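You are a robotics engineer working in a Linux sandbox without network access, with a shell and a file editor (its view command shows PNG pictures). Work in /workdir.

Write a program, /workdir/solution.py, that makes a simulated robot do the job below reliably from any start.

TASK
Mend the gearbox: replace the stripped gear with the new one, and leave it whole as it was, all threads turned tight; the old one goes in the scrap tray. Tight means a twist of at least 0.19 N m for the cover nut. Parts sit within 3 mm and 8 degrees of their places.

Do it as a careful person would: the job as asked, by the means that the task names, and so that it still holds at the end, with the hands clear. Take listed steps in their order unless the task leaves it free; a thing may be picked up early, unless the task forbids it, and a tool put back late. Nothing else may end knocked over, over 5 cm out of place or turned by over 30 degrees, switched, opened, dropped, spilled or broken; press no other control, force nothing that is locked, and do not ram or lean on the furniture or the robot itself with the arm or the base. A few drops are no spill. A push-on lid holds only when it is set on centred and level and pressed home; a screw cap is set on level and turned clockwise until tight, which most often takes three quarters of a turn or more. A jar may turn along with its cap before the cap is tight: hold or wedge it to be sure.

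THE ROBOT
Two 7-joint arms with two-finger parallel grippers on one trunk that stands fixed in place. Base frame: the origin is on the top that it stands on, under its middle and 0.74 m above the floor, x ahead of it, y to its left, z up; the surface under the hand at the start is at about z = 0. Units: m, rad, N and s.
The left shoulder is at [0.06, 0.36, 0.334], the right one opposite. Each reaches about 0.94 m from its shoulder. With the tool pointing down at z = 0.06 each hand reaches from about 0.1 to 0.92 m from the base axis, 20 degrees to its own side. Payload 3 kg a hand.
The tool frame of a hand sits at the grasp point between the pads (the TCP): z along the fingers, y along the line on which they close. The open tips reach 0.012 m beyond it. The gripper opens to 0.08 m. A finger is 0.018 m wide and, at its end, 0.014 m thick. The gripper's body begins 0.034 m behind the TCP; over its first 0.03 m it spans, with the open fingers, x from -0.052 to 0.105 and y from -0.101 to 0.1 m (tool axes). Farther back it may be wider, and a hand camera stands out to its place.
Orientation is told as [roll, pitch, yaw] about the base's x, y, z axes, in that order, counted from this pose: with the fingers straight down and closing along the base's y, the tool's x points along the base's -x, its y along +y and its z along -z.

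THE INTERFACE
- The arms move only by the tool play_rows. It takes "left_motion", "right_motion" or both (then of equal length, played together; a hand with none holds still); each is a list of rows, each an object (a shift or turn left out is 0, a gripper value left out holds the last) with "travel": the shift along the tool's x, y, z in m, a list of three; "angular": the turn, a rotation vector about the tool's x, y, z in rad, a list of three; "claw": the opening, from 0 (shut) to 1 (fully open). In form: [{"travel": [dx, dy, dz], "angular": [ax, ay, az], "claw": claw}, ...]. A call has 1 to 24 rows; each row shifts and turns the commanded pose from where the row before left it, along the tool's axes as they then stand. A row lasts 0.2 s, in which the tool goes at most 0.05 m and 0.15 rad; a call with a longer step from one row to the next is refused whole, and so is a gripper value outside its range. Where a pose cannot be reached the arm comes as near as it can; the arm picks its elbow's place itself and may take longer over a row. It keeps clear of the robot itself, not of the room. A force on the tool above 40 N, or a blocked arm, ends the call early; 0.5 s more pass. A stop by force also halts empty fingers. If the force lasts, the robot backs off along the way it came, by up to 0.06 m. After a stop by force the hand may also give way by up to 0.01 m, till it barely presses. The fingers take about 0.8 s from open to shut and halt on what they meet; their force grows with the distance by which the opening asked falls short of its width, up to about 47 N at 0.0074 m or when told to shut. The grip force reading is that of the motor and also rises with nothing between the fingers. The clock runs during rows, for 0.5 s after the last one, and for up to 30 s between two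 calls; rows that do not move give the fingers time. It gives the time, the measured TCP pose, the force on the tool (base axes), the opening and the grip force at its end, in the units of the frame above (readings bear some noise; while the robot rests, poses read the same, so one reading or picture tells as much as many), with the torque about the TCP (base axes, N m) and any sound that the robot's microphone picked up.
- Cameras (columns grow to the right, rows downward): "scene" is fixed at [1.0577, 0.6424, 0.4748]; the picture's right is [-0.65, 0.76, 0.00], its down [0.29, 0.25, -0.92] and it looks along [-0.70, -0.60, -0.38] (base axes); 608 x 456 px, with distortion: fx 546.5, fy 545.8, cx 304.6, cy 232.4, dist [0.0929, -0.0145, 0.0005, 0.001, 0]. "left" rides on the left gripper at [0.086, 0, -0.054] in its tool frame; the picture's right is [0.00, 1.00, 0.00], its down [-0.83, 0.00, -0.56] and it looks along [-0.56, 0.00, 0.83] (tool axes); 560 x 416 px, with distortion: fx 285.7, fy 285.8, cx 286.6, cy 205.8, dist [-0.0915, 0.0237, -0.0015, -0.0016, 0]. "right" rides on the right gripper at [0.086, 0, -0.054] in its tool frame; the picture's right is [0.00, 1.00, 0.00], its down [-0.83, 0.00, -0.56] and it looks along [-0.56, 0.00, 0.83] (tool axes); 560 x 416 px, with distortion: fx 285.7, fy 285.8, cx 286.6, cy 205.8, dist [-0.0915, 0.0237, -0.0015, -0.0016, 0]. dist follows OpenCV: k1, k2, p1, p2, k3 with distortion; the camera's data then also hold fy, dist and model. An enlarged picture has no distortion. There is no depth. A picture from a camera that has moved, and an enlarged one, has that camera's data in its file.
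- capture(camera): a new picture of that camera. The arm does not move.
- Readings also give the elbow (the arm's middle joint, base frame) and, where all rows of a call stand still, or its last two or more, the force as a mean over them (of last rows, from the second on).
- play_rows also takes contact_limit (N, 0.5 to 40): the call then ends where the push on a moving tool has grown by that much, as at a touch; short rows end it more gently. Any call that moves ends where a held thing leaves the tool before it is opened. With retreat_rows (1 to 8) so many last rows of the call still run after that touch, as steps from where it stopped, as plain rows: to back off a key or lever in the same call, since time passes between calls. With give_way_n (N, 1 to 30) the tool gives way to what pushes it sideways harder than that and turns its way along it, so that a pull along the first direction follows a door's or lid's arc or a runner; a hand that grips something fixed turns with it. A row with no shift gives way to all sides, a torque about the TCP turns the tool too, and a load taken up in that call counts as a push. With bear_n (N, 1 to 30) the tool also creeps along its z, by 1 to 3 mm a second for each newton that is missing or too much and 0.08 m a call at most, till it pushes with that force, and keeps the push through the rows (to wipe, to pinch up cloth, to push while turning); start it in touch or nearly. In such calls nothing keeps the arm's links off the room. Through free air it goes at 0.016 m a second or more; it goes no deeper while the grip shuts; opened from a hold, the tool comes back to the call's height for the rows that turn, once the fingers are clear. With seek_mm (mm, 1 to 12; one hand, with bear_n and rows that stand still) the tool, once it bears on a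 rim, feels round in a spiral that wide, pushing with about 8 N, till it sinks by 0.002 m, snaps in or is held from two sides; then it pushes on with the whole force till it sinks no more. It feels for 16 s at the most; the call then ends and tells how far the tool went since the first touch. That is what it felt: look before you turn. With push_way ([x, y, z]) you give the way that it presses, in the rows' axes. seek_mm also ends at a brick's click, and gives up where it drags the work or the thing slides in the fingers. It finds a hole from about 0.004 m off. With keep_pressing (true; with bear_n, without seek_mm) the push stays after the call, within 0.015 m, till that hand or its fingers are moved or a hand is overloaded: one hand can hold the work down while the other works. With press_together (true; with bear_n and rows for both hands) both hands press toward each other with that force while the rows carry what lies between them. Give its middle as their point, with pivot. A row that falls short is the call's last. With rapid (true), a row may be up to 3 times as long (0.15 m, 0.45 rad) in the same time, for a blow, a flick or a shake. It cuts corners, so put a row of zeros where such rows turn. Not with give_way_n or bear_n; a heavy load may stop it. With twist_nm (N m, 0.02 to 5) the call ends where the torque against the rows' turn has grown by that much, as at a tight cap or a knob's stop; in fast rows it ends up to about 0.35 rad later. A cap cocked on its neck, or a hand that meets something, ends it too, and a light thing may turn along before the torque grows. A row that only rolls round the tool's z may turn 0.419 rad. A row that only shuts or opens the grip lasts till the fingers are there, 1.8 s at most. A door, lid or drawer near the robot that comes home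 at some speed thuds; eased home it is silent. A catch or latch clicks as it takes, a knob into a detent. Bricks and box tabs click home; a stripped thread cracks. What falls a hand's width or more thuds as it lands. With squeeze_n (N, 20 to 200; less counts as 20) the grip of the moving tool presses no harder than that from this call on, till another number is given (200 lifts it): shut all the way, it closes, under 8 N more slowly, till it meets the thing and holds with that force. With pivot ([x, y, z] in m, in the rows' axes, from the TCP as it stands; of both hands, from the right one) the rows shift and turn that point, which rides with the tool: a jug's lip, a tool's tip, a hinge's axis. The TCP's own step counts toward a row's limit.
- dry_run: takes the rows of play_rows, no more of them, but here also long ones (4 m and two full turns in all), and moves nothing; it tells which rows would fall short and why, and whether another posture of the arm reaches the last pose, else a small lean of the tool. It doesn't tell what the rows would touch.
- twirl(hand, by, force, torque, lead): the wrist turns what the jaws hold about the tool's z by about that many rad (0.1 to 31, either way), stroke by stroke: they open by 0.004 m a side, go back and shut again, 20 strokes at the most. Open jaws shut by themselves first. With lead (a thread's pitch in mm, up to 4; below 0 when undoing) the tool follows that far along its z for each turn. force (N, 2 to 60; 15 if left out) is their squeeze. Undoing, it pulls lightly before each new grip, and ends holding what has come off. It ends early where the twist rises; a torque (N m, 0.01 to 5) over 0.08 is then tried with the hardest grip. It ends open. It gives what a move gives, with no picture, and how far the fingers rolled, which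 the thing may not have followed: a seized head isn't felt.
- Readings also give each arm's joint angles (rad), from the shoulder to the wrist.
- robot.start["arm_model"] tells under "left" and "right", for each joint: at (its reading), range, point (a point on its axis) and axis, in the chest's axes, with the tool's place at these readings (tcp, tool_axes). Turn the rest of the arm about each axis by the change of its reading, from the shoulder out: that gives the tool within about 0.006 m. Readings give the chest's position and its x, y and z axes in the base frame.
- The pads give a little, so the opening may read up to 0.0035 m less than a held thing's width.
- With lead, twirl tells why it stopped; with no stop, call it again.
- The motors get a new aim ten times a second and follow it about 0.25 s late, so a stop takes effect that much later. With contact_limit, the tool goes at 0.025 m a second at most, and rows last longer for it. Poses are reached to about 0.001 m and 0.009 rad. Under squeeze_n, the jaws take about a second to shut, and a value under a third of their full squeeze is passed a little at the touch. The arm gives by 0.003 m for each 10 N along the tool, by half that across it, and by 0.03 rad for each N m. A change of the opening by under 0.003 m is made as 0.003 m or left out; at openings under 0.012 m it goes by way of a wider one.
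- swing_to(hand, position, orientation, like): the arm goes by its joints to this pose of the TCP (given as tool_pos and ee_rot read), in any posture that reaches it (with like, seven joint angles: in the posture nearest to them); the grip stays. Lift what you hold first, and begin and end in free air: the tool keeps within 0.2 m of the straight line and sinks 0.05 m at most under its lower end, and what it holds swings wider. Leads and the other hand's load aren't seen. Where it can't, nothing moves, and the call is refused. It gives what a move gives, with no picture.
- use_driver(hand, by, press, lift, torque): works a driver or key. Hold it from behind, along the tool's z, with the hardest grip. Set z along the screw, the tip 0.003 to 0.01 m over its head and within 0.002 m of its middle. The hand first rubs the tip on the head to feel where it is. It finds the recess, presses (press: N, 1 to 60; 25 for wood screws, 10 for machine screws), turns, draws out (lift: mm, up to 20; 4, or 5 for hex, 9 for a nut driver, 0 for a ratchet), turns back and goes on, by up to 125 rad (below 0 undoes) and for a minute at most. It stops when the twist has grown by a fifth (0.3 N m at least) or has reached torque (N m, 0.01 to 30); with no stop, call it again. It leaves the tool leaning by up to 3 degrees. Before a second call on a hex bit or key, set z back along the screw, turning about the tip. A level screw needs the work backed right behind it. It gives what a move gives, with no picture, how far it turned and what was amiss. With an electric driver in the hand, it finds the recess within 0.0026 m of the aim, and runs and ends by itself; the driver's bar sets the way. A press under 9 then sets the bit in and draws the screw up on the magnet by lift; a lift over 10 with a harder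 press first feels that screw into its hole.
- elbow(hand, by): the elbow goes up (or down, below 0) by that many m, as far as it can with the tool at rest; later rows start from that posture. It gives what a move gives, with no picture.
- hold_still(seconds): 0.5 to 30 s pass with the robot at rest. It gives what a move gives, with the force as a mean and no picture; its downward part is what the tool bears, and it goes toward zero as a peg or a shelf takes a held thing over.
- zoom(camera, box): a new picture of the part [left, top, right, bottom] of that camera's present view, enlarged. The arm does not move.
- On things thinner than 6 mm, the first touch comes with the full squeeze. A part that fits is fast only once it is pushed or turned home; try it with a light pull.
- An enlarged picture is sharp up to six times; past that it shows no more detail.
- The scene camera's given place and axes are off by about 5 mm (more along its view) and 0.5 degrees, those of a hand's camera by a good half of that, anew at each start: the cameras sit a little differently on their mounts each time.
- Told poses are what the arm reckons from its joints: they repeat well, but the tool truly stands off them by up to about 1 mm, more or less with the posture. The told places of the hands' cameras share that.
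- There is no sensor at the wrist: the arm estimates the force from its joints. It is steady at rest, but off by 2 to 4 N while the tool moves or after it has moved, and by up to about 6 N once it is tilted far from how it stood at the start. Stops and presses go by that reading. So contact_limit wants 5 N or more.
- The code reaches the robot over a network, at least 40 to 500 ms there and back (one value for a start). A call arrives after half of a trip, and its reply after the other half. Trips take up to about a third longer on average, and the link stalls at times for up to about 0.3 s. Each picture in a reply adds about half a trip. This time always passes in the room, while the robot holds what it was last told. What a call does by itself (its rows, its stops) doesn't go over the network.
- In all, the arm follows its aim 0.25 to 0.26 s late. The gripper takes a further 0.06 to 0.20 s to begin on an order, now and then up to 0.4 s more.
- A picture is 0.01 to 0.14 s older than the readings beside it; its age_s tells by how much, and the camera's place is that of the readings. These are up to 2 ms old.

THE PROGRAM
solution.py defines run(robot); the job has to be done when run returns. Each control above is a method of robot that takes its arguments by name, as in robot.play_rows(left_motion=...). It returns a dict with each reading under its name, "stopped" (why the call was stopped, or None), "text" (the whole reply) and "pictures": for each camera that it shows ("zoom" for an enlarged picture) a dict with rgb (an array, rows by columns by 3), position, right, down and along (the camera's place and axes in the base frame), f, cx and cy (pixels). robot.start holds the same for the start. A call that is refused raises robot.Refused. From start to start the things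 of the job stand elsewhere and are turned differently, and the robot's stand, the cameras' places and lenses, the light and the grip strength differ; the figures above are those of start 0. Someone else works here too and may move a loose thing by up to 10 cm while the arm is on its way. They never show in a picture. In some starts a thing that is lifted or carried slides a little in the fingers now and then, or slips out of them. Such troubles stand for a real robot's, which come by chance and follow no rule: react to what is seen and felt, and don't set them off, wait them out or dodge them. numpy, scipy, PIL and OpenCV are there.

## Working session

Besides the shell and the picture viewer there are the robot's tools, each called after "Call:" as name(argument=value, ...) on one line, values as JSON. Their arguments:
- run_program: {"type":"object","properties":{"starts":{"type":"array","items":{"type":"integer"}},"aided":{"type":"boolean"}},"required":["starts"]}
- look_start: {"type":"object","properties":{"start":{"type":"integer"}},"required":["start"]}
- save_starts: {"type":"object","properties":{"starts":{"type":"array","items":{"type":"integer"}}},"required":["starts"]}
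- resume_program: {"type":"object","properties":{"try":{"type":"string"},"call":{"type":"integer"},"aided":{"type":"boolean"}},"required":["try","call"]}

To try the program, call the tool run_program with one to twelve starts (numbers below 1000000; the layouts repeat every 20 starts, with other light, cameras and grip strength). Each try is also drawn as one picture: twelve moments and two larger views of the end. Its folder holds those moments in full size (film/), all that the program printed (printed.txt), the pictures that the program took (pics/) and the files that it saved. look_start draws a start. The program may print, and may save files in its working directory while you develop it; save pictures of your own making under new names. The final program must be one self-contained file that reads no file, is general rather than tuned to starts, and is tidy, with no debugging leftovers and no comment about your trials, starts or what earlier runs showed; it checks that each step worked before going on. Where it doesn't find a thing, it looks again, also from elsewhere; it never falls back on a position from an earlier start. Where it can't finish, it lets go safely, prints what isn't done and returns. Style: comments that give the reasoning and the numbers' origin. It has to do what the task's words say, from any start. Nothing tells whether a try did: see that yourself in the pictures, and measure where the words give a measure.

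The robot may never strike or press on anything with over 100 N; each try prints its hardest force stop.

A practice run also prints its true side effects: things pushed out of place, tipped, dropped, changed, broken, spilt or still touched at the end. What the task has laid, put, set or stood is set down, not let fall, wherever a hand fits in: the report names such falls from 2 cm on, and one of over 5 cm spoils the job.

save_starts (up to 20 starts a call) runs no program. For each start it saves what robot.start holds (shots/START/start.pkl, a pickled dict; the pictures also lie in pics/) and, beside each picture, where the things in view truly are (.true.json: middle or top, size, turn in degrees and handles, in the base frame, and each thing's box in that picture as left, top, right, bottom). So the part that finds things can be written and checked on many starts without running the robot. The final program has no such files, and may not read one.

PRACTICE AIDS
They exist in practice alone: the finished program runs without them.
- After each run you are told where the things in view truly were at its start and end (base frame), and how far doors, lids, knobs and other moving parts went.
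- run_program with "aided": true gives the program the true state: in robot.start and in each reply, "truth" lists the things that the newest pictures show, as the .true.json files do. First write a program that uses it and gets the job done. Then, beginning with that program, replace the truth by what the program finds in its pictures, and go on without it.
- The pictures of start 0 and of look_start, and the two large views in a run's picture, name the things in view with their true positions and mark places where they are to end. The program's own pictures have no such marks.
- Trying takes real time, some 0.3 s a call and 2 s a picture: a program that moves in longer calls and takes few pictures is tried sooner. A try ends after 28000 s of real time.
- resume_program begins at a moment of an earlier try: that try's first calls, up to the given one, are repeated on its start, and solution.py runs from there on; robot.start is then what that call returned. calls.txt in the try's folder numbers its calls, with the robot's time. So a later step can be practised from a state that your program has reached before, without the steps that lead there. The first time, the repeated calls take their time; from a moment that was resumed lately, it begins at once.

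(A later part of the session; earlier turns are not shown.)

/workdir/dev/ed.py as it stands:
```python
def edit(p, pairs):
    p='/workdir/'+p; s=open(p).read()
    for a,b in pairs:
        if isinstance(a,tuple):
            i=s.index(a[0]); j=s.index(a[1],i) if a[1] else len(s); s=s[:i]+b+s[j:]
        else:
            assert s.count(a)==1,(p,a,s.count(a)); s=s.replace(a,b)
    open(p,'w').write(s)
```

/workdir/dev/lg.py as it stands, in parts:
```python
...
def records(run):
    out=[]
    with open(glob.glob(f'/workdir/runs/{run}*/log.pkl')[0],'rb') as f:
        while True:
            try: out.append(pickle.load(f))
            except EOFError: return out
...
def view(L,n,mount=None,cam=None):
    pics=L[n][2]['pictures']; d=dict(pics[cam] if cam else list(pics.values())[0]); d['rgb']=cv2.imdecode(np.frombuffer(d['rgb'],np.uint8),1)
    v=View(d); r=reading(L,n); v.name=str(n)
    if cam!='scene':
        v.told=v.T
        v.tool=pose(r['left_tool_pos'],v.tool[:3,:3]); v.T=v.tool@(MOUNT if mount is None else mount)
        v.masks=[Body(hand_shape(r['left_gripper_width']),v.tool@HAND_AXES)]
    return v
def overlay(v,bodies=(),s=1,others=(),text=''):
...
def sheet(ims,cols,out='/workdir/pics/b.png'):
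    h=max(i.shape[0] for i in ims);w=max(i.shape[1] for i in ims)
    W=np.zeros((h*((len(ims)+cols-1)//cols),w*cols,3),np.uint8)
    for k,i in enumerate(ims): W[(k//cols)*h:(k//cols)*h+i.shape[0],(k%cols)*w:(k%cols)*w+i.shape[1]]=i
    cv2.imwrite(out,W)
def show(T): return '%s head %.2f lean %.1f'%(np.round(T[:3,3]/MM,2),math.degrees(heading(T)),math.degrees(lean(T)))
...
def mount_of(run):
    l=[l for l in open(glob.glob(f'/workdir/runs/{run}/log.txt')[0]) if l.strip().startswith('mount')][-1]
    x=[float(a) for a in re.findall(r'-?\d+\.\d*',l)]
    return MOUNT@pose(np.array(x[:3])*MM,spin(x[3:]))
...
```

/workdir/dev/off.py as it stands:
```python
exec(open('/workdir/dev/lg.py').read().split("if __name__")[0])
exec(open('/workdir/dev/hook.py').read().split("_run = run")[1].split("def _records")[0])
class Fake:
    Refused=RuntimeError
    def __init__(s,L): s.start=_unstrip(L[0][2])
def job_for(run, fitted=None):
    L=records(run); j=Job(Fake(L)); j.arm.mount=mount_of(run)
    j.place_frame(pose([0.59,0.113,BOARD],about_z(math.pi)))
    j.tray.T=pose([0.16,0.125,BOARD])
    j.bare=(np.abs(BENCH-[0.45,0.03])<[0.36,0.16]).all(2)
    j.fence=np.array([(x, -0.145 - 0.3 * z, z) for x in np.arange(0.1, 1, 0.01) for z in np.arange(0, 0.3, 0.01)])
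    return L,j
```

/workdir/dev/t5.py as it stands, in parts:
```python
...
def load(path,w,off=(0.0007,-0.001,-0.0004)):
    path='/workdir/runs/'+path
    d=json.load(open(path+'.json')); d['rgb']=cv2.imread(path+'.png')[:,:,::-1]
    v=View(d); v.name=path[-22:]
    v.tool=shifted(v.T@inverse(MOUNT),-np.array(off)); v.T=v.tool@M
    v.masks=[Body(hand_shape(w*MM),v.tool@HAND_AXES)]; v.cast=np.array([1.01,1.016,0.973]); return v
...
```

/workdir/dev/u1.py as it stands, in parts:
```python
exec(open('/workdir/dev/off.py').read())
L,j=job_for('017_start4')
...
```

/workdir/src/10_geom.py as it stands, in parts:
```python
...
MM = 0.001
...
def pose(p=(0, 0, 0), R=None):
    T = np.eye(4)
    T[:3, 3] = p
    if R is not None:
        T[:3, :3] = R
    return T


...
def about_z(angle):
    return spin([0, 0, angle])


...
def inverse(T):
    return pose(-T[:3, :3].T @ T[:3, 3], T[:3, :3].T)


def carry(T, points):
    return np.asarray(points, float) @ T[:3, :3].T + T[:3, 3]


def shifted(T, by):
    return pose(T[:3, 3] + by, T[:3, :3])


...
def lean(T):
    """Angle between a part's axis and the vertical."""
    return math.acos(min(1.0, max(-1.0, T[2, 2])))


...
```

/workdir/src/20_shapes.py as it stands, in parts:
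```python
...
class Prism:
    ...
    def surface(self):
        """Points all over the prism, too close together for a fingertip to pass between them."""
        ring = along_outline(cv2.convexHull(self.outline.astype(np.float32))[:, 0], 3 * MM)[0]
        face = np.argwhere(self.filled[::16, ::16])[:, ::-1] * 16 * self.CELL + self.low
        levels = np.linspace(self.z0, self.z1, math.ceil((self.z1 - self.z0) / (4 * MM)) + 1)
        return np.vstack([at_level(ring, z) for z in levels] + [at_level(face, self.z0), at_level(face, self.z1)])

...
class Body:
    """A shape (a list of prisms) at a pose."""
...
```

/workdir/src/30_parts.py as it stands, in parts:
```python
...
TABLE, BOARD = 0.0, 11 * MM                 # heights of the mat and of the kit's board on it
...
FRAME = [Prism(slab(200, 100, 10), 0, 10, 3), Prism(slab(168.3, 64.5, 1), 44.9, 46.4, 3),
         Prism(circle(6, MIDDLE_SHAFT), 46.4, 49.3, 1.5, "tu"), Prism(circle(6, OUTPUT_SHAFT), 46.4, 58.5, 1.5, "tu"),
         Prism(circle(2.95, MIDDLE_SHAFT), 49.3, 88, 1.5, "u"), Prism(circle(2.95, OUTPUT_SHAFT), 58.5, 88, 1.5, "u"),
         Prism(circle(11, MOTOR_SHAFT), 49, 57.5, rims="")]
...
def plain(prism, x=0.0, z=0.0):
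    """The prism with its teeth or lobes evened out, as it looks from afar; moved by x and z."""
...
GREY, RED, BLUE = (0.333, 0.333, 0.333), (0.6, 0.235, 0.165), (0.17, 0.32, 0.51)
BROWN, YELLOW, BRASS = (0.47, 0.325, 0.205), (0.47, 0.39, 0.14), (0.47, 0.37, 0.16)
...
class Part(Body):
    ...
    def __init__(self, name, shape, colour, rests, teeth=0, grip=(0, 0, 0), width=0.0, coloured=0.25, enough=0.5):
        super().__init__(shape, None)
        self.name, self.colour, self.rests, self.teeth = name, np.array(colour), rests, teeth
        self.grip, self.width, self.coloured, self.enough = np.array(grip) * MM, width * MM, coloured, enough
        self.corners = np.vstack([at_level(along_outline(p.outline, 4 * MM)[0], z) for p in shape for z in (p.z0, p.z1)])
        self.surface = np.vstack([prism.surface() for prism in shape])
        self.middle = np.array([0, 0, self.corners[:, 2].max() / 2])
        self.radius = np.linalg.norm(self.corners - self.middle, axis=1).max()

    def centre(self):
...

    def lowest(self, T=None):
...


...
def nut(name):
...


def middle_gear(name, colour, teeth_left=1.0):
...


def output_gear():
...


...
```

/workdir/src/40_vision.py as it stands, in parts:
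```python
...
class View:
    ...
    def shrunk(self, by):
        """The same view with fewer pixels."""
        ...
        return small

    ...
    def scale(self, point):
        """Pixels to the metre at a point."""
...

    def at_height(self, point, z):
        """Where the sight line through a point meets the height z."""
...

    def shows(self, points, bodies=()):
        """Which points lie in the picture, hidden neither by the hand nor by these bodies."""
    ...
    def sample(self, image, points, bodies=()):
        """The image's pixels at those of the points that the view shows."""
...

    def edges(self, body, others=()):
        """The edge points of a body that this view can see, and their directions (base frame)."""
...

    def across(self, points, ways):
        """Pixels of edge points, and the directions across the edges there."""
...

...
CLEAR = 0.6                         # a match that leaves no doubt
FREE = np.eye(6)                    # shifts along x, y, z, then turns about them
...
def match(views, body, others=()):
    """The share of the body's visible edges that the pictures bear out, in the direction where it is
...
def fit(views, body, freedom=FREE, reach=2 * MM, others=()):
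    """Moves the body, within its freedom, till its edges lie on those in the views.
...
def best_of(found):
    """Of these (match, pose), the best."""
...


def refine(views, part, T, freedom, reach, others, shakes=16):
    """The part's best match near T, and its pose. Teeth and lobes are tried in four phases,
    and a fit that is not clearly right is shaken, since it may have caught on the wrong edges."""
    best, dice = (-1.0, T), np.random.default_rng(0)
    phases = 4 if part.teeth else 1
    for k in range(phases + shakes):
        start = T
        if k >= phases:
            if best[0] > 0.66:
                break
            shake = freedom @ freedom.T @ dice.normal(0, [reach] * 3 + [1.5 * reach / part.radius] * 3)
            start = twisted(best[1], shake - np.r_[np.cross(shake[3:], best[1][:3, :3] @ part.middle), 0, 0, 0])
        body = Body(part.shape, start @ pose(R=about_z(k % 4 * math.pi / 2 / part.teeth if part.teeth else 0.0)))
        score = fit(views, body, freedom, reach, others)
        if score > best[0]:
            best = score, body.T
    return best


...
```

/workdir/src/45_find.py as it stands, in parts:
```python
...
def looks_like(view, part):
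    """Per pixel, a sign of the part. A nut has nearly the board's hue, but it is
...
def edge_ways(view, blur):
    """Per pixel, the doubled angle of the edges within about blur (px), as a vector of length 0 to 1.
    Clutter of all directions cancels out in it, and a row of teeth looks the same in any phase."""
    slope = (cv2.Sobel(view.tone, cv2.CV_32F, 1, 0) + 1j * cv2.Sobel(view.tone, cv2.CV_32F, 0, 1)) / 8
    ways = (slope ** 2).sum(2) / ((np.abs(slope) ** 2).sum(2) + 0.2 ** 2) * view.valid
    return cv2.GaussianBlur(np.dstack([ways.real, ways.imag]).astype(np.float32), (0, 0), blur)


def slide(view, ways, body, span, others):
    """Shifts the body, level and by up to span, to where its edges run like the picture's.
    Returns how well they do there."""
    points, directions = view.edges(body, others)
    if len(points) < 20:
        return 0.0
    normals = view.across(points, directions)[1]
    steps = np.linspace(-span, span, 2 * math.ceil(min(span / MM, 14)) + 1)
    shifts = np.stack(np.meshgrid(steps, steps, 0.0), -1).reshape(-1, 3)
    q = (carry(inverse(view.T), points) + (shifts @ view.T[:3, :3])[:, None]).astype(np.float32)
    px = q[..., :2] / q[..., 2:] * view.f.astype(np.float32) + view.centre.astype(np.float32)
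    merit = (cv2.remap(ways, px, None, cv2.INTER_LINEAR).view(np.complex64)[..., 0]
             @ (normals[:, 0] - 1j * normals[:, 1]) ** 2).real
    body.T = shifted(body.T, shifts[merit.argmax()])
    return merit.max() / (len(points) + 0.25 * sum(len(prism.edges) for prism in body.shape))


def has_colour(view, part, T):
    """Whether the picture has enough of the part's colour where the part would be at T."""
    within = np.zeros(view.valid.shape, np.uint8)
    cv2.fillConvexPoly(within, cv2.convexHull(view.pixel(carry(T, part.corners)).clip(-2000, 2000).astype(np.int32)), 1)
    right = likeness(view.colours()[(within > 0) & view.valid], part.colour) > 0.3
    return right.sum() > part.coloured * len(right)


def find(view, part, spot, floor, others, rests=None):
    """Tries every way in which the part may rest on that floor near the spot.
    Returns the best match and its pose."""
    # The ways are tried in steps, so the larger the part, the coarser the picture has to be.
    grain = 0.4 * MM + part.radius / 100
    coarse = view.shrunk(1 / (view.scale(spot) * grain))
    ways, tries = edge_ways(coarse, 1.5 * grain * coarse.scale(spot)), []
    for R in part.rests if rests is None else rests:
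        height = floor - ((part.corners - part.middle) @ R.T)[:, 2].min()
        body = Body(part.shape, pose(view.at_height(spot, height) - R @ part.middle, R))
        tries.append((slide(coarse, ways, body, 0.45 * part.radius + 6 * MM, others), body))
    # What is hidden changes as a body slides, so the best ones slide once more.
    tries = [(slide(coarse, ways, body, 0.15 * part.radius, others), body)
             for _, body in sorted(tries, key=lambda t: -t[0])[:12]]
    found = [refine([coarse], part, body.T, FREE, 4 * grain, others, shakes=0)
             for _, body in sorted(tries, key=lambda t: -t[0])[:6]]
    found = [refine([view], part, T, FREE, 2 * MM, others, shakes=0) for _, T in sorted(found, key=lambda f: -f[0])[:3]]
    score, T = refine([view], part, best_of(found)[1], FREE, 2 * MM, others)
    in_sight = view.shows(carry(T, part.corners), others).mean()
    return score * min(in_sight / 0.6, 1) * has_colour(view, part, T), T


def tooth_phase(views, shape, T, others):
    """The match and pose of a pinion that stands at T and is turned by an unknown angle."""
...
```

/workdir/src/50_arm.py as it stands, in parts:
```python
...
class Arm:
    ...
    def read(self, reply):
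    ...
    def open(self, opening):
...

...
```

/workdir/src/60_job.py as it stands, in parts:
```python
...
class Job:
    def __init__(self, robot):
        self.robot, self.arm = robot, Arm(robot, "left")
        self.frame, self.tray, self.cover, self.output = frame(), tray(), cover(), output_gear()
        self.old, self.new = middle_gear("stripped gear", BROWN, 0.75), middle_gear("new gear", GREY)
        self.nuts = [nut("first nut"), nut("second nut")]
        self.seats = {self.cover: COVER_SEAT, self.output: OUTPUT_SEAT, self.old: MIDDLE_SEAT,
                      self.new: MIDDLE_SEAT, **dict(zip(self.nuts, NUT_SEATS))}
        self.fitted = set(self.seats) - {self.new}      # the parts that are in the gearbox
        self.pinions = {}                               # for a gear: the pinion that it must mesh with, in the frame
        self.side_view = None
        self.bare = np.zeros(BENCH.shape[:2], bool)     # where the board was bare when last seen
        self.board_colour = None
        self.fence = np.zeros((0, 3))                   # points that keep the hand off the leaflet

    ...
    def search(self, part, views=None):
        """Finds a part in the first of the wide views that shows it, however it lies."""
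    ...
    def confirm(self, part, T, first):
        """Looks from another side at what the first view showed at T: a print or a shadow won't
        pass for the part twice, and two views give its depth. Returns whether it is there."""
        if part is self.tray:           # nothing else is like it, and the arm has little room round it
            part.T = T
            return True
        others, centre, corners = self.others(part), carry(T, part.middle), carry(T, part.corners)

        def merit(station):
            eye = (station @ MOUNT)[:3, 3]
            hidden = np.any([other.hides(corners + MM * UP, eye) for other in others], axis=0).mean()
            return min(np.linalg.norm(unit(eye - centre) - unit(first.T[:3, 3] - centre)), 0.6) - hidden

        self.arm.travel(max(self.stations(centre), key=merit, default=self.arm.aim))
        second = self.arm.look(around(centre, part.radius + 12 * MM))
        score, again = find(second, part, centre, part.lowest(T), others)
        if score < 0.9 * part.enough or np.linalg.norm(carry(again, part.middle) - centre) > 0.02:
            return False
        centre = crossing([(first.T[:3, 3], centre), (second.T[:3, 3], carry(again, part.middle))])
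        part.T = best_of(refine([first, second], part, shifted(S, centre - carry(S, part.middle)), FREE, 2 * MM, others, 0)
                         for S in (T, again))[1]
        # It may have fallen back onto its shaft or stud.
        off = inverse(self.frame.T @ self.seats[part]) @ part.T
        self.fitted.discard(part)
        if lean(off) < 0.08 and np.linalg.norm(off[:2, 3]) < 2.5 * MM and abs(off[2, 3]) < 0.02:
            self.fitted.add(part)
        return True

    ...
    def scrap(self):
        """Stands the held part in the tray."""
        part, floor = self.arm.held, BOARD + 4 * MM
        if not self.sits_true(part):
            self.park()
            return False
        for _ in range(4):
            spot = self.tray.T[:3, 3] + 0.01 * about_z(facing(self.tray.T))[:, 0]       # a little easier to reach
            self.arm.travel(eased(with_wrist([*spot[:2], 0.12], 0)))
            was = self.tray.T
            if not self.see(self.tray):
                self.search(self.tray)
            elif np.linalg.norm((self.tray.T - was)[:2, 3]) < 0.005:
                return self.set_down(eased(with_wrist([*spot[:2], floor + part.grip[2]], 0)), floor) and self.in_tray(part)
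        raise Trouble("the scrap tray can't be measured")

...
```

```bash
cd /workdir && ls runs | tr '\n' ' '; du -sh runs; df -h /workdir | tail -1; grep -h "find<\|refine<" runs/01[3-7]*/log.txt | grep -v "gearbox\|frame\|tray" | awk '{print $1,$2}' | sort | uniq -c; sed -n 1,40p dev/t8.py
```

```text
002_start0 003_start0 004_start0 005_start0 006_start0 007_start0 008_start0 009_start0 010_start0 011_start0 011_start1 012_start0 012_start13 012_start2 012_start5 013_start0 013_start1 013_start10 013_start11 013_start12 013_start13 013_start3 013_start4 013_start6 013_start7 013_start8 013_start9 014_start0 015_start0 016_start0 017_start4 982M	runs
/dev/vda        252G  2.5G   79G   3% /
      3 find<confirm new
      6 find<search first
     43 find<search new
      4 find<search output
      7 find<search second
     21 find<see cover
      4 find<see first
      1 find<see new
      6 find<see second
      7 find<see stripped
     30 refine<centre_on first
     20 refine<centre_on second
     40 refine<see cover
     52 refine<see first
     23 refine<see new
     38 refine<see output
     41 refine<see second
     23 refine<see stripped
     21 refine<see_held cover
     25 refine<see_held first
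     13 refine<see_held new
     18 refine<see_held output
     20 refine<see_held second
      9 refine<see_held stripped
exec(open('/workdir/dev/lg.py').read().split("if __name__")[0])
from scipy.optimize import minimize
L=records('011_start0'); M=MOUNT@pose(np.array([-1.2,2.2,-4.5])*MM,spin([0.002,0.002,0.004]))
vs=[view(L,n,M) for n in (22,150,153,165,179)]
g=middle_gear('o',BROWN)
def shape(x): return [Prism(slab(x[0], x[1], 1), 0, x[2], 3, "tbu", [(slab(x[0]-2*x[3], x[1]-2*x[3], 0.3), x[2])])]
def oth(v): 
    if v.name in('22','179'): return []
    return [Body(g.shape,v.tool@pose([0,0,0.0328],TOOL_DOWN))]
best=[]
for l in (116,118,120,122):
  for w in (96,98,100,102):
    for h in (26,28,30,32,34):
        s=[]
        for v in vs:
            b=Body(shape((l,w,h,3.5)),pose([0.16,0.126,BOARD])); s.append(fit([v],b,FLAT,3*MM,oth(v)))
        best.append((np.mean(s),l,w,h,np.round(s,2)))
for b in sorted(best,key=lambda b:-b[0])[:6]: print(b)
_,l,w,h,_=max(best,key=lambda b:b[0]); best=[]
for dl in (-1,0,1):
  for dw in (-1,0,1):
    for dh in (-1,0,1):
      for t in (2.5,3,3.5,4):
        s=[]
        for v in vs:
            b=Body(shape((l+dl,w+dw,h+dh,t)),pose([0.16,0.126,BOARD])); s.append(fit([v],b,FLAT,3*MM,oth(v)))
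        best.append((np.mean(s),l+dl,w+dw,h+dh,t,np.round(s,2)))
for b in sorted(best,key=lambda b:-b[0])[:6]: print(b)
x=max(best,key=lambda b:b[0])[1:5]; ims=[]
for v in vs:
    b=Body(shape(x),pose([0.16,0.126,BOARD])); fit([v],b,FLAT,3*MM,oth(v)); print(show(b.T), end=' | '); ims.append(overlay(v,[b],1,oth(v))); print(round(fit([v],b,FREE,2*MM,oth(v)),2),show(b.T))
sheet(ims,3)
```

```bash
cd /workdir && cat > dev/mkset.py <<'E'
# collects (view, part, pose) of clear sightings from the logs into dev/set.pkl
exec(open('/workdir/dev/off.py').read())
out=[]
for d in sorted(glob.glob('/workdir/runs/0[1-9]*')):
    run=os.path.basename(d)
    if run<'013' or not os.path.exists(d+'/log.txt'): continue
    try: M=mount_of(run)
    except Exception: continue
    L=None; n=0; seen=set()
    for l in open(d+'/log.txt'):
        if l[0].isdigit(): n=int(l.split()[0]); continue
        m=re.match(r'\s+(refine<see|find<search|find<see|find<confirm) (.*?) (\d\.\d\d) at \[(.*?)\] head (\S+) lean (\S+)',l)
        if not m or float(m[3])<0.58 or m[2] in('scrap tray','gearbox','frame') or n in seen: continue
        p=np.array([float(a) for a in m[4].split()])*MM
        if p[2]>0.045: continue
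        L=L or records(run); seen.add(n)
        v=view(L,n,M)
        grey=None
        out.append((run,n,m[2],p,float(m[5]),float(m[6]),float(m[3])))
out+= [('017_start4',n,'new gear',np.array([0.783,0.187,0.011]),35,0,0.8) for n in (18,33,38)]
pickle.dump(out,open('/workdir/dev/set.pkl','wb'))
import collections; print(collections.Counter((o[2].replace('first ','').replace('second ',''),int(o[5]//20)) for o in out))
E
python3 dev/mkset.py; grep -n "cast" dev/*.py | head
```

```text
dev/t2.py:5:    v=load('/workdir/runs/'+p,mount=M); v.masks=[Body(hand_shape(w*MM),v.tool@HAND_AXES)]; v.cast=np.array([1.01,1.016,0.973]); return v
dev/t5.py:8:    v.masks=[Body(hand_shape(w*MM),v.tool@HAND_AXES)]; v.cast=np.array([1.01,1.016,0.973]); return vTraceback (most recent call last):
  File "/workdir/dev/mkset.py", line 17, in <module>
    v=view(L,n,M)
  File "<string>", line 14, in view
IndexError: list index out of range
```

```bash
cd /workdir && cat >> dev/off.py <<'E'
def cast_of(run, L, M):
    lines=open(f'/workdir/runs/{run}/log.txt').read().split('\n')
    k=[i for i,l in enumerate(lines) if l.strip().startswith('mount')][-1]
    m=re.search(r'at \[(.*?)\] head (\S+)',[l for l in lines[k:] if 'gearbox' in l][0])
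    T=pose(np.array([float(a) for a in m[1].split()])*MM,about_z(math.radians(float(m[2]))))
    ns=[int(l.split()[0]) for l in lines[:k] if l[:1].isdigit() and ' zoom ' in l][-4:]
    plate = carry(T, [(x * MM, y * MM, 90 * MM) for x in (-55, -45, 40, 50) for y in (-12, 0, 12)])
    grey = np.median(np.vstack([v.sample(v.rgb, plate) for v in [view(L,n,M) for n in ns]]), axis=0)
    return grey/grey.mean(), T
E
sed -i 's/        v=view(L,n,M)$/        if not L[n][2].get("pictures"): continue\n        v=view(L,n,M); v.cast,FT=cast_of(run,L,M)/; s/out.append((run,n,m\[2\],p,float(m\[5\]),float(m\[6\]),float(m\[3\])))/out.append((run,n,m[2],p,float(m[5]),float(m[6]),float(m[3]),v,FT))/; /^out+=/d' dev/mkset.py
python3 - <<'E'
s=open('/workdir/dev/mkset.py').read()
s=s.replace("pickle.dump(out","""L=records('017_start4'); M=mount_of('017_start4')
for n in (18,33,38):
    v=view(L,n,M); v.cast,FT=cast_of('017_start4',L,M); out.append(('017_start4',n,'new gear',np.array([0.783,0.187,0.011]),35,0,0.8,v,FT))
pickle.dump(out""")
open('/workdir/dev/mkset.py','w').write(s)
E
python3 dev/mkset.py; ls -la dev/set.pkl
```

```text
Counter({('nut', 0): 43, ('new gear', 0): 29, ('output gear', 0): 18, ('cover', 0): 9, ('stripped gear', 0): 8, ('new gear', 1): 2})
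-rw-r--r-- 1 agent agent 428618172 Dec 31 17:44 dev/set.pkl
```

```bash
cd /workdir && cat > dev/u2.py <<'E'
exec(open('/workdir/dev/off.py').read())
S=pickle.load(open('/workdir/dev/set.pkl','rb'))
parts={'new gear':middle_gear('new gear',GREY),'stripped gear':middle_gear('s',BROWN,0.75),'output gear':output_gear(),'first nut':nut('n'),'second nut':nut('n')}
def slide2(view, ways, signs, part, body, span, others):
    points, directions = view.edges(body, others)
    if len(points) < 20: return np.zeros((1,)),np.zeros((1,)),np.zeros((1,3))
    normals = view.across(points, directions)[1]
    steps = np.linspace(-span, span, 2 * math.ceil(min(span / MM, 14)) + 1)
    shifts = np.stack(np.meshgrid(steps, steps, 0.0), -1).reshape(-1, 3)
    def px(points):
        q = (carry(inverse(view.T), points) + (shifts @ view.T[:3, :3])[:, None]).astype(np.float32)
        return q[..., :2] / q[..., 2:] * view.f.astype(np.float32) + view.centre.astype(np.float32)
    P=px(points)
    merit = np.array([(cv2.remap(w, P, None, cv2.INTER_LINEAR).view(np.complex64)[..., 0] @ (normals[:, 0] - 1j * normals[:, 1]) ** 2).real for w in ways])
    ins=carry(body.T,part.surface[::max(1,len(part.surface)//60)]*0.85+part.middle*0.15)
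    reg=cv2.remap(signs,px(ins),None,cv2.INTER_LINEAR).mean(1)
    return merit/(len(points) + 0.25 * sum(len(prism.edges) for prism in body.shape)),reg,shifts
dice=np.random.default_rng(1); res={}
for run,n,name,p,head,ln,sc,v,FT in S[int(sys.argv[1])::2]:
    if name not in parts or ('nut' in name and dice.random()<0.6): continue
    part=parts[name]; truth=p+part.middle; spot=truth+np.r_[dice.normal(0,4*MM,2),0]; others=[Body(FRAME,FT)]
    grain = 0.4 * MM + part.radius / 100
    coarse = v.shrunk(1 / (v.scale(spot) * grain))
    ways=[edge_ways(coarse, b * grain * coarse.scale(spot)) for b in (1.5,2.5,3.5)]
    signs=np.minimum(looks_like(coarse,part),1).astype(np.float32)
    rows=[]
    for R in part.rests:
        height = BOARD - ((part.corners - part.middle) @ R.T)[:, 2].min()
        body = Body(part.shape, pose(v.at_height(spot, height) - R @ part.middle, R))
        m,reg,sh=slide2(coarse, ways, signs, part, body, 0.45 * part.radius + 6 * MM, others)
        row=[]
        for b in range(3):
            for k in (0,1,2):
                mm=m[b]*(0.2+reg)**k if m.ndim>1 else m
                c=carry(shifted(body.T,sh[mm.argmax()]),part.middle)
                row.append((mm.max(), lean(body.T)<0.4 and np.linalg.norm(c-truth)<5*MM))
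        rows.append(row)
    rows=np.array(rows)
    ranks=[next((i for i,k in enumerate(np.argsort(-rows[:,c,0])) if rows[k,c,1]),99) for c in range(9)]
    res.setdefault(name[-8:] if 'gear' in name else 'nut',[]).append(ranks)
for k,r in res.items(): r=np.array(r); print(k,len(r),'max',r.max(0),'n>5',(r>5).sum(0),'mean',r.mean(0).round(1))
E
(python3 dev/u2.py 0 > /tmp/a & python3 dev/u2.py 1 > /tmp/b; wait; cat /tmp/a /tmp/b)
```

```text
new gear 18 max [99 99 99 99 99 99 99 99 99] n>5 [15 12 11 16 14 12 18 17 16] mean [49.4 51.6 49.8 59.9 53.2 51.9 66.2 56.6 53.8]
put gear 10 max [99 99 99 99 99 99 99 99 99] n>5 [ 5  5  1  9  7  5 10 10 10] mean [23.4 13.5 11.3 49.8 26.7 16.5 80.8 42.5 25.4]
nut 9 max [ 5  6 10  5  8  8  3  5  9] n>5 [0 1 1 0 1 1 0 0 1] mean [0.8 0.8 1.2 0.7 1.  1.2 0.6 0.9 1.4]
ped gear 3 max [118 109  83 119  99  99 123 118 105] n>5 [3 2 2 3 3 3 3 3 3] mean [ 79.   64.3  47.7  86.   69.3  58.  107.  105.3 101. ]
ped gear 5 max [124 116 104 125 126 124  99  99 125] n>5 [5 5 5 5 5 5 5 5 5] mean [112.6 108.   96.4 104.2 109.6 107.4  99.   99.  104.2]
put gear 8 max [ 30   9   4  81  38  16  99 110  94] n>5 [4 1 0 6 5 3 7 6 6] mean [ 6.8  1.8  0.8 33.4 14.8  5.9 63.4 39.4 24.5]
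nut 9 max [99 99 99 99 99 99 99 99 99] n>5 [1 1 1 1 1 1 1 1 1] mean [11.  11.  11.1 11.  11.  11.1 11.1 11.  11.1]
new gear 13 max [99 99 99 99 99 99 99 99 99] n>5 [ 7  6  5 11  7  4 13 12  9] mean [41.  38.9 38.7 39.6 33.6 32.1 56.8 44.2 34.3]
```

```bash
cd /workdir && python3 - <<'E'
s=open('dev/u2.py').read()
i=s.index("    grain = 0.4")
s=s[:i]+'''    shape=[plain(p) for p in part.shape]; allr=[]
    for grain in (np.array([1,1.6,2.4])*(0.4 * MM + part.radius / 100)):
        coarse = v.shrunk(1 / (v.scale(spot) * grain))
        ways=[edge_ways(coarse, b * grain * coarse.scale(spot)) for b in (1.0,)]
        signs=np.minimum(looks_like(coarse,part),1).astype(np.float32)
        rows=[]
        for R in part.rests:
            height = BOARD - ((part.corners - part.middle) @ R.T)[:, 2].min()
            body = Body(shape, pose(v.at_height(spot, height) - R @ part.middle, R))
            m,reg,sh=slide2(coarse, ways, signs, part, body, 0.45 * part.radius + 6 * MM, others)
            row=[]
            for k in (0,1,2):
                mm=m[0]*(0.2+reg)**k if m.ndim>1 else m
                c=carry(shifted(body.T,sh[mm.argmax()]),part.middle)
                row.append((mm.max(), lean(body.T)<0.4 and np.linalg.norm(c-truth)<5*MM))
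            rows.append(row)
        rows=np.array(rows)
        allr+=[next((i for i,k in enumerate(np.argsort(-rows[:,c,0])) if rows[k,c,1]),99) for c in range(3)]
    res.setdefault(name[-8:] if 'gear' in name else 'nut',[]).append(allr)
for k,r in res.items(): r=np.array(r); print(k,len(r),'max',r.max(0),'n>5',(r>5).sum(0),'mean',r.mean(0).round(1))
'''
open('dev/u3.py','w').write(s)
E
(python3 dev/u3.py 0 > /tmp/a & python3 dev/u3.py 1 > /tmp/b; wait; cat /tmp/a /tmp/b)
```

```text
new gear 18 max [99 99 99 99 99 99 99 99 99] n>5 [18 18 18 14 14 15 10  7  7] mean [95.2 92.9 88.7 74.6 74.3 65.7 40.9 34.6 34.3]
put gear 10 max [99 99 99 99 99  1  1  0  0] n>5 [8 5 4 3 1 0 0 0 0] mean [52.3 32.1 31.  29.9 10.   0.1  0.1  0.   0. ]
nut 9 max [9 2 2 9 4 4 8 2 2] n>5 [1 0 0 1 0 0 1 0 0] mean [1.2 0.2 0.2 1.3 0.4 0.4 1.  0.2 0.2]
ped gear 3 max [99 63 56 99 99 99 99 99 16] n>5 [3 3 3 3 3 2 2 2 1] mean [72.7 51.7 39.  74.3 44.3 67.3 39.7 35.   6.3]
ped gear 5 max [99 82 99 99 99 42 17 13 10] n>5 [5 5 5 5 5 5 5 2 2] mean [77.8 56.4 62.8 55.2 42.8 21.6 10.4  5.6  3.6]
put gear 8 max [99 99 99 99  1  1  0  0  0] n>5 [5 5 1 1 0 0 0 0 0] mean [32.2 16.6 14.2 12.6  0.2  0.2  0.   0.   0. ]
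nut 9 max [26 25 29 99 99 99 99 99 99] n>5 [1 1 1 1 1 1 1 1 1] mean [ 2.9  2.8  3.2 11.  11.  11.  11.3 11.  11. ]
new gear 13 max [99 99 99 99 99 99 99 99 99] n>5 [13 13 13  9  9  8  4  4  4] mean [99.  99.  99.  61.7 57.6 49.8 30.5 30.5 30.5]
```

```bash
cd /workdir && cat > dev/u4.py <<'E'
exec(open('/workdir/dev/u2.py').read().split("dice=")[0])
ims=[]
for run,n,name,p,head,ln,sc,v,FT in S:
    if name not in('new gear','stripped gear'): continue
    part=parts[name]; truth=p+part.middle; spot=truth; others=[Body(FRAME,FT)]
    shape=[plain(p) for p in part.shape]; grain=2.4*(0.4 * MM + part.radius / 100)
    coarse = v.shrunk(1 / (v.scale(spot) * grain)); ways=[edge_ways(coarse, grain * coarse.scale(spot))]
    signs=np.minimum(looks_like(coarse,part),1).astype(np.float32)
    body = Body(shape, pose(v.at_height(spot, BOARD+part.middle[2]) -  part.middle))
    m,reg,sh=slide2(coarse, ways, signs, part, body, 0.45 * part.radius + 6 * MM, others)
    mm=m[0]*(0.2+reg); body.T=shifted(body.T,sh[mm.argmax()])
    if np.linalg.norm(body.T[:2,3]-p[:2])>4*MM or name[0]=='s' and len(ims)%2:
        a=cv2.resize(overlay(v,[body],1,others,'%s %.2f %s'%(run,mm.max(),np.round((body.T[:3,3]-p)/MM))),(372,276)); b=cv2.resize((np.dstack([signs]*3)*255).astype(np.uint8),(186,138))
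        ims.append(np.hstack([a,np.vstack([b,cv2.resize(coarse.rgb[:,:,::-1],(186,138))])]))
print(len(ims)); sheet(ims[::max(1,len(ims)//6)][:6],2)
E
python3 dev/u4.py
```

```text
16
```

View /workdir/pics/b.png

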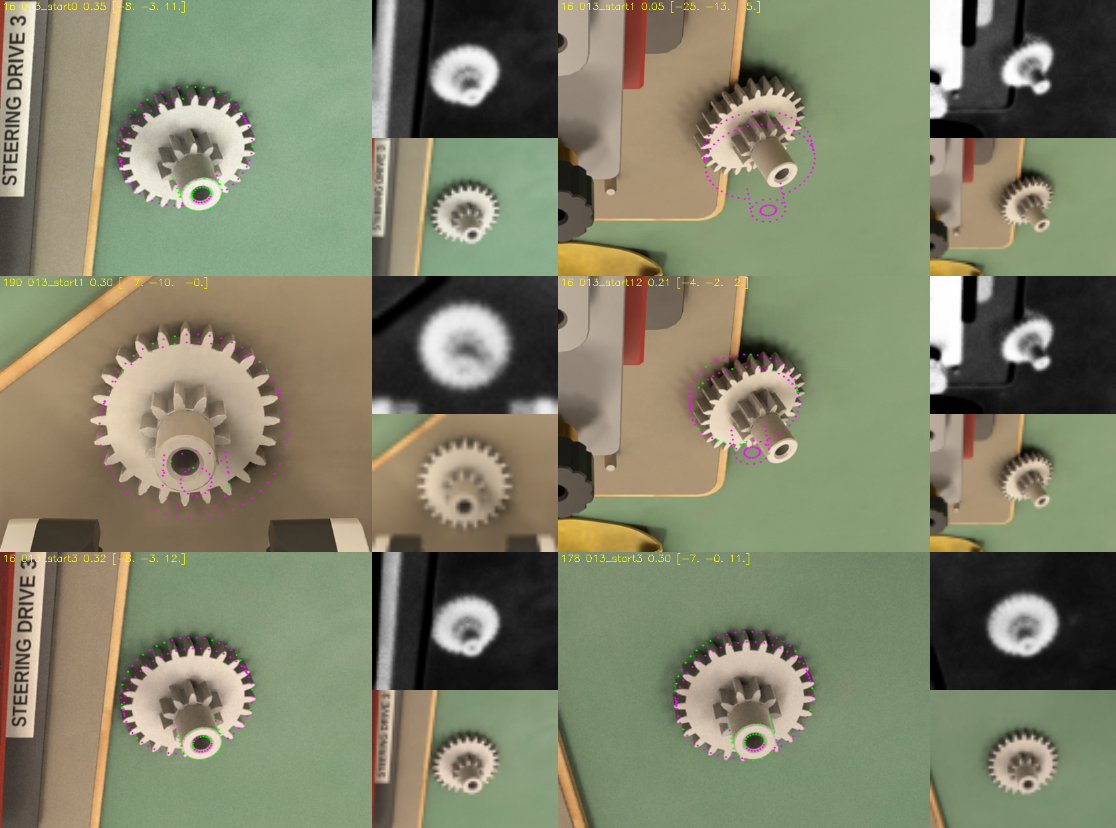

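```bash
cd /workdir && python3 - <<'E'
exec(open('dev/ed.py').read())
edit('src/45_find.py',[(("def slide(","def has_colour"),'''def slide(view, ways, signs, part, T, span, others):
    """Shifts the part's rough shape from T, level and by up to span, to where its edges run like
    the picture's and enclose most signs of it. Returns how well they do there, and the pose."""
    points, directions = view.edges(Body(part.rough, T), others)
    if len(points) < 20:
        return 0.0, T
    steps = np.linspace(-span, span, 2 * math.ceil(min(span / MM, 14)) + 1)
    shifts = np.stack(np.meshgrid(steps, steps, 0.0), -1).reshape(-1, 3)

    def sampled(image, points):
        q = (carry(inverse(view.T), points) + (shifts @ view.T[:3, :3])[:, None]).astype(np.float32)
        px = q[..., :2] / q[..., 2:] * view.f.astype(np.float32) + view.centre.astype(np.float32)
        return cv2.remap(image, px, None, cv2.INTER_LINEAR)

    normals = view.across(points, directions)[1]
    merit = (sampled(ways, points).view(np.complex64)[..., 0] @ (normals[:, 0] - 1j * normals[:, 1]) ** 2).real
    if part.teeth:
        inside = carry(T, 0.85 * part.surface[::len(part.surface) // 60] + 0.15 * part.middle)
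        merit *= (0.2 + sampled(signs, inside).mean(1)) ** 2
    return merit.max() / (len(points) + 0.25 * sum(len(prism.edges) for prism in part.rough)), shifted(T, shifts[merit.argmax()])


'''),
(("    # The ways are tried in steps","    in_sight ="),'''    # The ways are tried in steps, so the larger the part, the coarser the picture has to be.
    # Teeth would stand in the wrong phase, so at first they are blurred away.
    grain = 0.4 * MM + part.radius / 100
    blur = GB * part.radius if part.teeth else grain
    rough, coarse = (view.shrunk(1 / (view.scale(spot) * size)) for size in (blur, grain))
    ways, signs = edge_ways(rough, 1.0 if part.teeth else 1.5), np.minimum(looks_like(rough, part), 1).astype(np.float32)
    found = []
    for R in part.rests if rests is None else rests:
        height = floor - ((part.corners - part.middle) @ R.T)[:, 2].min()
        T = pose(view.at_height(spot, height) - R @ part.middle, R)
        found.append(slide(rough, ways, signs, part, T, 0.45 * part.radius + 6 * MM, others))
    # What is hidden changes as a body slides, so the best ones slide once more.
    found = [slide(rough, ways, signs, part, T, 0.15 * part.radius, others) for T in leading(found, 12)]
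    starts = [Body(part.rough, T) for T in leading(found, 6)]
    for body in starts if part.teeth and PRE else ():
        fit([rough], body, FREE, 3 * blur, others)
    found = [refine([coarse], part, body.T, FREE, 4 * grain, others, shakes=0) for body in starts]
    found = [refine([view], part, T, FREE, 2 * MM, others, shakes=0) for T in leading(found, 3)]
    score, T = refine([view], part, best_of(found)[1], FREE, 2 * MM, others)
'''),
("def has_colour","GB, PRE = 0.055, 1\ndef has_colour"),
('''    Clutter of all directions cancels out in it, and a row of teeth looks the same in any phase."""''','''    Clutter of all directions cancels out in it."""''')])
edit('src/40_vision.py',[("def refine(",'''def leading(found, count):
    """Of these (match, pose), the poses of the best few."""
    return [T for _, T in sorted(found, key=lambda f: -f[0])[:count]]


def refine(''')])
edit('src/30_parts.py',[("        self.surface = np","        self.rough = [plain(prism) for prism in shape] if teeth else shape\n        self.surface = np")])
E
cat > dev/u5.py <<'E'
exec(open('/workdir/dev/off.py').read())
S=pickle.load(open('/workdir/dev/set.pkl','rb'))
parts={'new gear':middle_gear('new gear',GREY),'stripped gear':middle_gear('s',BROWN,0.75),'output gear':output_gear(),'first nut':nut('n'),'second nut':nut('n')}
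exec(sys.argv[1])
dice=np.random.default_rng(1); res={}; t=time.time(); bad=[]
for run,n,name,p,head,ln,sc,v,FT in S:
    if name not in parts or ('nut' in name and dice.random()<0.6): continue
    part=parts[name]; truth=p+part.middle; spot=truth+np.r_[dice.normal(0,4*MM,2),0]; others=[Body(FRAME,FT)]
    floor=BOARD if v.scale(spot)/v.f[0]<6 else p[2]
    s,T=find(v,part,v.at_height(spot,floor+part.middle[2]),floor,others)
    ok=s>sc-0.12 and abs(math.degrees(lean(T))-ln)<8
    res.setdefault(name[-8:] if 'gear' in name else 'nut',[]).append(ok)
    if not ok: bad.append('%s:%d %s %.2f/%.2f l%.0f/%.0f'%(run[4:],n,name[:3],s,sc,math.degrees(lean(T)),ln))
print(sys.argv[1],{k:(sum(r),len(r)) for k,r in res.items()},'%.1f s each'%((time.time()-t)/sum(map(len,res.values())))); print('   ',bad)
E
export OMP_NUM_THREADS=1; (python3 dev/u5.py "GB,PRE=0.055,1" > /tmp/a & python3 dev/u5.py "GB,PRE=0.055,0" > /tmp/b; wait; cat /tmp/a /tmp/b)
```

```text
GB,PRE=0.055,1 {'new gear': (np.int64(22), 31), 'nut': (13, 13), 'put gear': (np.int64(17), 18), 'ped gear': (np.int64(7), 8)} 2.2 s each
    ['start0:16 new 0.73/0.77 l180/0', 'start1:16 new 0.23/0.80 l85/13', 'start1:173 new 0.00/0.87 l0/13', 'start1:209 out 0.00/0.83 l0/0', 'start13:27 new 0.30/0.78 l173/0', 'start3:16 new 0.70/0.76 l180/0', 'start3:178 new 0.33/0.76 l171/0', 'start6:16 new 0.68/0.74 l180/0', 'start8:176 str 0.25/0.65 l150/0', 'start4:31 new 0.24/0.81 l170/0', 'start4:36 new 0.81/0.72 l0/11']
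GB,PRE=0.055,0 {'new gear': (np.int64(22), 31), 'nut': (13, 13), 'put gear': (np.int64(17), 18), 'ped gear': (np.int64(7), 8)} 2.1 s each
    ['start0:16 new 0.22/0.77 l162/0', 'start1:16 new 0.18/0.80 l70/13', 'start1:173 new 0.00/0.87 l0/13', 'start1:209 out 0.00/0.83 l0/0', 'start13:27 new 0.23/0.78 l164/0', 'start3:16 new 0.70/0.76 l180/0', 'start3:178 new 0.72/0.76 l180/0', 'start6:16 new 0.24/0.74 l165/0', 'start8:176 str 0.26/0.65 l22/0', 'start4:31 new 0.24/0.81 l31/0', 'start4:36 new 0.81/0.72 l0/11']
```

```bash
cd /workdir && python3 - <<'E'
exec(open('dev/ed.py').read())
edit('src/45_find.py',[(("    # What is hidden changes","    found = [refine([view]"),'''    # Some ways show more clean edges than others, so the best of each lean gets its chance too.
    starts = leading(found, 6)
    starts += [T for T in {round(lean(T), 1): T for T in leading(found, len(found))[::-1]}.values()
               if not any(T is start for start in starts)]
    # What is hidden changes as a body slides, so these slide once more.
    starts = [Body(part.rough, slide(rough, ways, signs, part, T, 0.15 * part.radius, others)[1]) for T in starts]
    for body in starts if part.teeth and PRE else ():
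        fit([rough], body, FREE, 3 * blur, others)
    found = [refine([coarse], part, body.T, FREE, 4 * grain, others, shakes=0) for body in starts]
''')])
E
export OMP_NUM_THREADS=1; (python3 dev/u5.py "GB,PRE=0.055,1" > /tmp/a & python3 dev/u5.py "GB,PRE=0.055,0" > /tmp/b; wait; cat /tmp/a /tmp/b)
cat > dev/u6.py <<'E'
exec(open('/workdir/dev/off.py').read())
S=pickle.load(open('/workdir/dev/set.pkl','rb'))
parts={'new gear':middle_gear('new gear',GREY),'stripped gear':middle_gear('s',BROWN,0.75),'output gear':output_gear(),'first nut':nut('n'),'second nut':nut('n')}
ims=[]
for run,n,name,p,head,ln,sc,v,FT in S:
    if '%s:%d'%(run[4:],n) in sys.argv[1:]:
        part=parts[name]; s,T=refine([v],part,pose(p,about_z(math.radians(head))),FREE,2*MM,[]); print(run,n,v.cast,s,show(T),has_colour(v,part,T), v.shows(carry(T, part.corners)).mean())
        ims+=[overlay(v,[Body(part.shape,T)]),(np.dstack([np.minimum(looks_like(v,part),1)]*3)*255).astype(np.uint8)]
sheet([cv2.resize(i,(372,276)) for i in ims],4)
E
python3 dev/u6.py start1:173 start1:209 start8:176 start1:16
```

```text
GB,PRE=0.055,1 {'new gear': (np.int64(27), 31), 'nut': (13, 13), 'put gear': (np.int64(17), 18), 'ped gear': (7, 8)} 3.2 s each
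    ['start1:16 new 0.42/0.80 l18/13', 'start1:173 new 0.00/0.87 l0/13', 'start1:209 out 0.00/0.83 l0/0', 'start12:170 str 0.61/0.65 l179/0', 'start3:16 new 0.70/0.76 l180/0', 'start4:36 new 0.81/0.72 l0/11']
GB,PRE=0.055,0 {'new gear': (np.int64(28), 31), 'nut': (13, 13), 'put gear': (np.int64(17), 18), 'ped gear': (8, 8)} 3.0 s each
    ['start1:16 new 0.20/0.80 l7/13', 'start1:173 new 0.00/0.87 l0/13', 'start1:209 out 0.00/0.83 l0/0', 'start4:36 new 0.81/0.72 l0/11']
013_start1 16 [1.0899 1.0097 0.9004] 0.06946218558972253 [781.8  215.26   9.41] head 104.53 lean 6.8 False 1.0
013_start1 173 [1.0899 1.0097 0.9004] 0.0 [784.28 213.21   5.55] head 112.10 lean 0.0 False 0.0
013_start1 209 [1.0899 1.0097 0.9004] 0.0 [686.7  -31.64  11.13] head 7.00 lean 0.0 False 0.0
013_start8 176 [1.0171 0.9951 0.9878] 0.6554796885782935 [208.51 117.89  14.79] head -56.27 lean 0.2 True 1.0
```

View /workdir/pics/b.png

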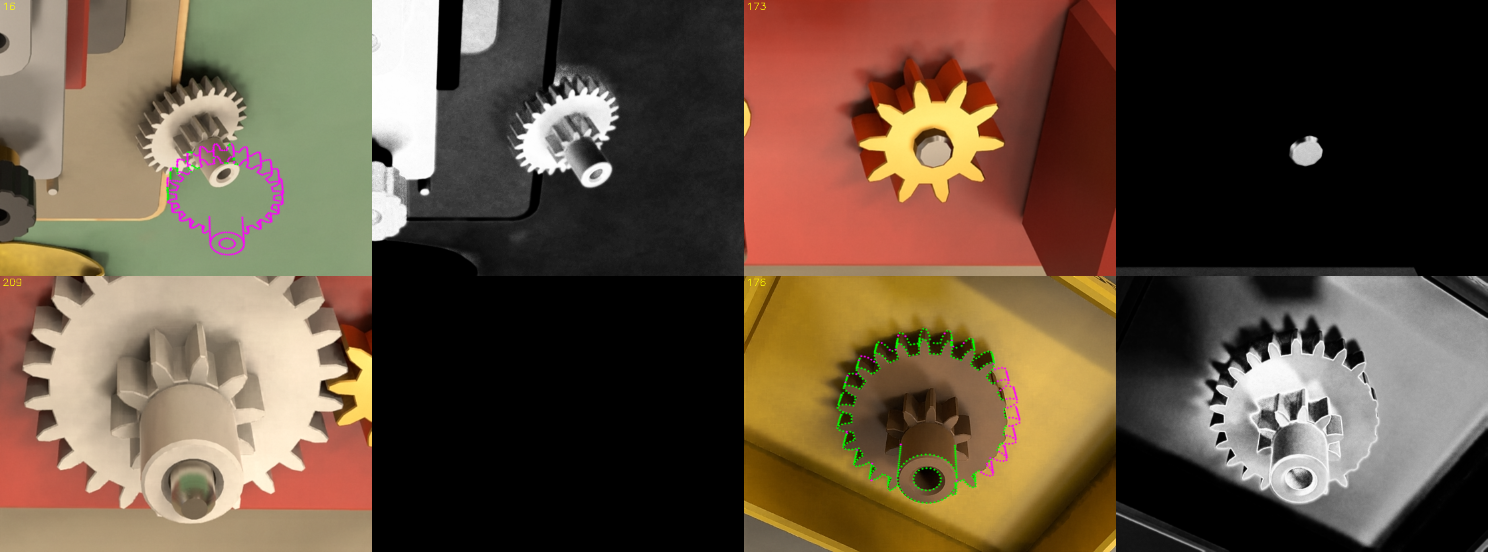

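```bash
cd /workdir && sed -i "s|glob.glob(f'/workdir/runs/{run}\*/log.pkl')\[0\]|f'/workdir/runs/{run}/log.pkl'|" dev/lg.py && python3 - <<'E'
exec(open('dev/ed.py').read())
edit('src/45_find.py',[(("    starts = [Body(part.rough, slide","    found = [refine([view]"),'''    starts = [slide(rough, ways, signs, part, T, 0.15 * part.radius, others)[1] for T in starts]
    found = [refine([coarse], part, T, FREE, 4 * grain, others, shakes=0) for T in starts]
'''),("GB, PRE = 0.055, 1\n",""),("blur = GB * part.radius","blur = part.radius / 18")])
edit('src/60_job.py',[('''        score, again = find(second, part, centre, part.lowest(T), others)
''','''        score, again = refine([second], part, T, FREE, 3 * MM, others, shakes=0)
        if score < CLEAR:
            score, again = best_of([(score, again), find(second, part, centre, part.lowest(T), others)])
''')])
E
python3 dev/mkset.py; python3 dev/u5.py pass; dev/build.sh dev
```

```text
Counter({('nut', 0): 44, ('new gear', 0): 30, ('output gear', 0): 18, ('cover', 0): 9, ('stripped gear', 0): 9, ('new gear', 1): 2})
pass {'new gear': (np.int64(30), 32), 'nut': (20, 20), 'put gear': (18, 18), 'ped gear': (9, 9)} 2.7 s each
    ['start3:180 new 0.28/0.80 l108/0', 'start4:36 new 0.81/0.72 l0/11']
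1751 solution.py
```

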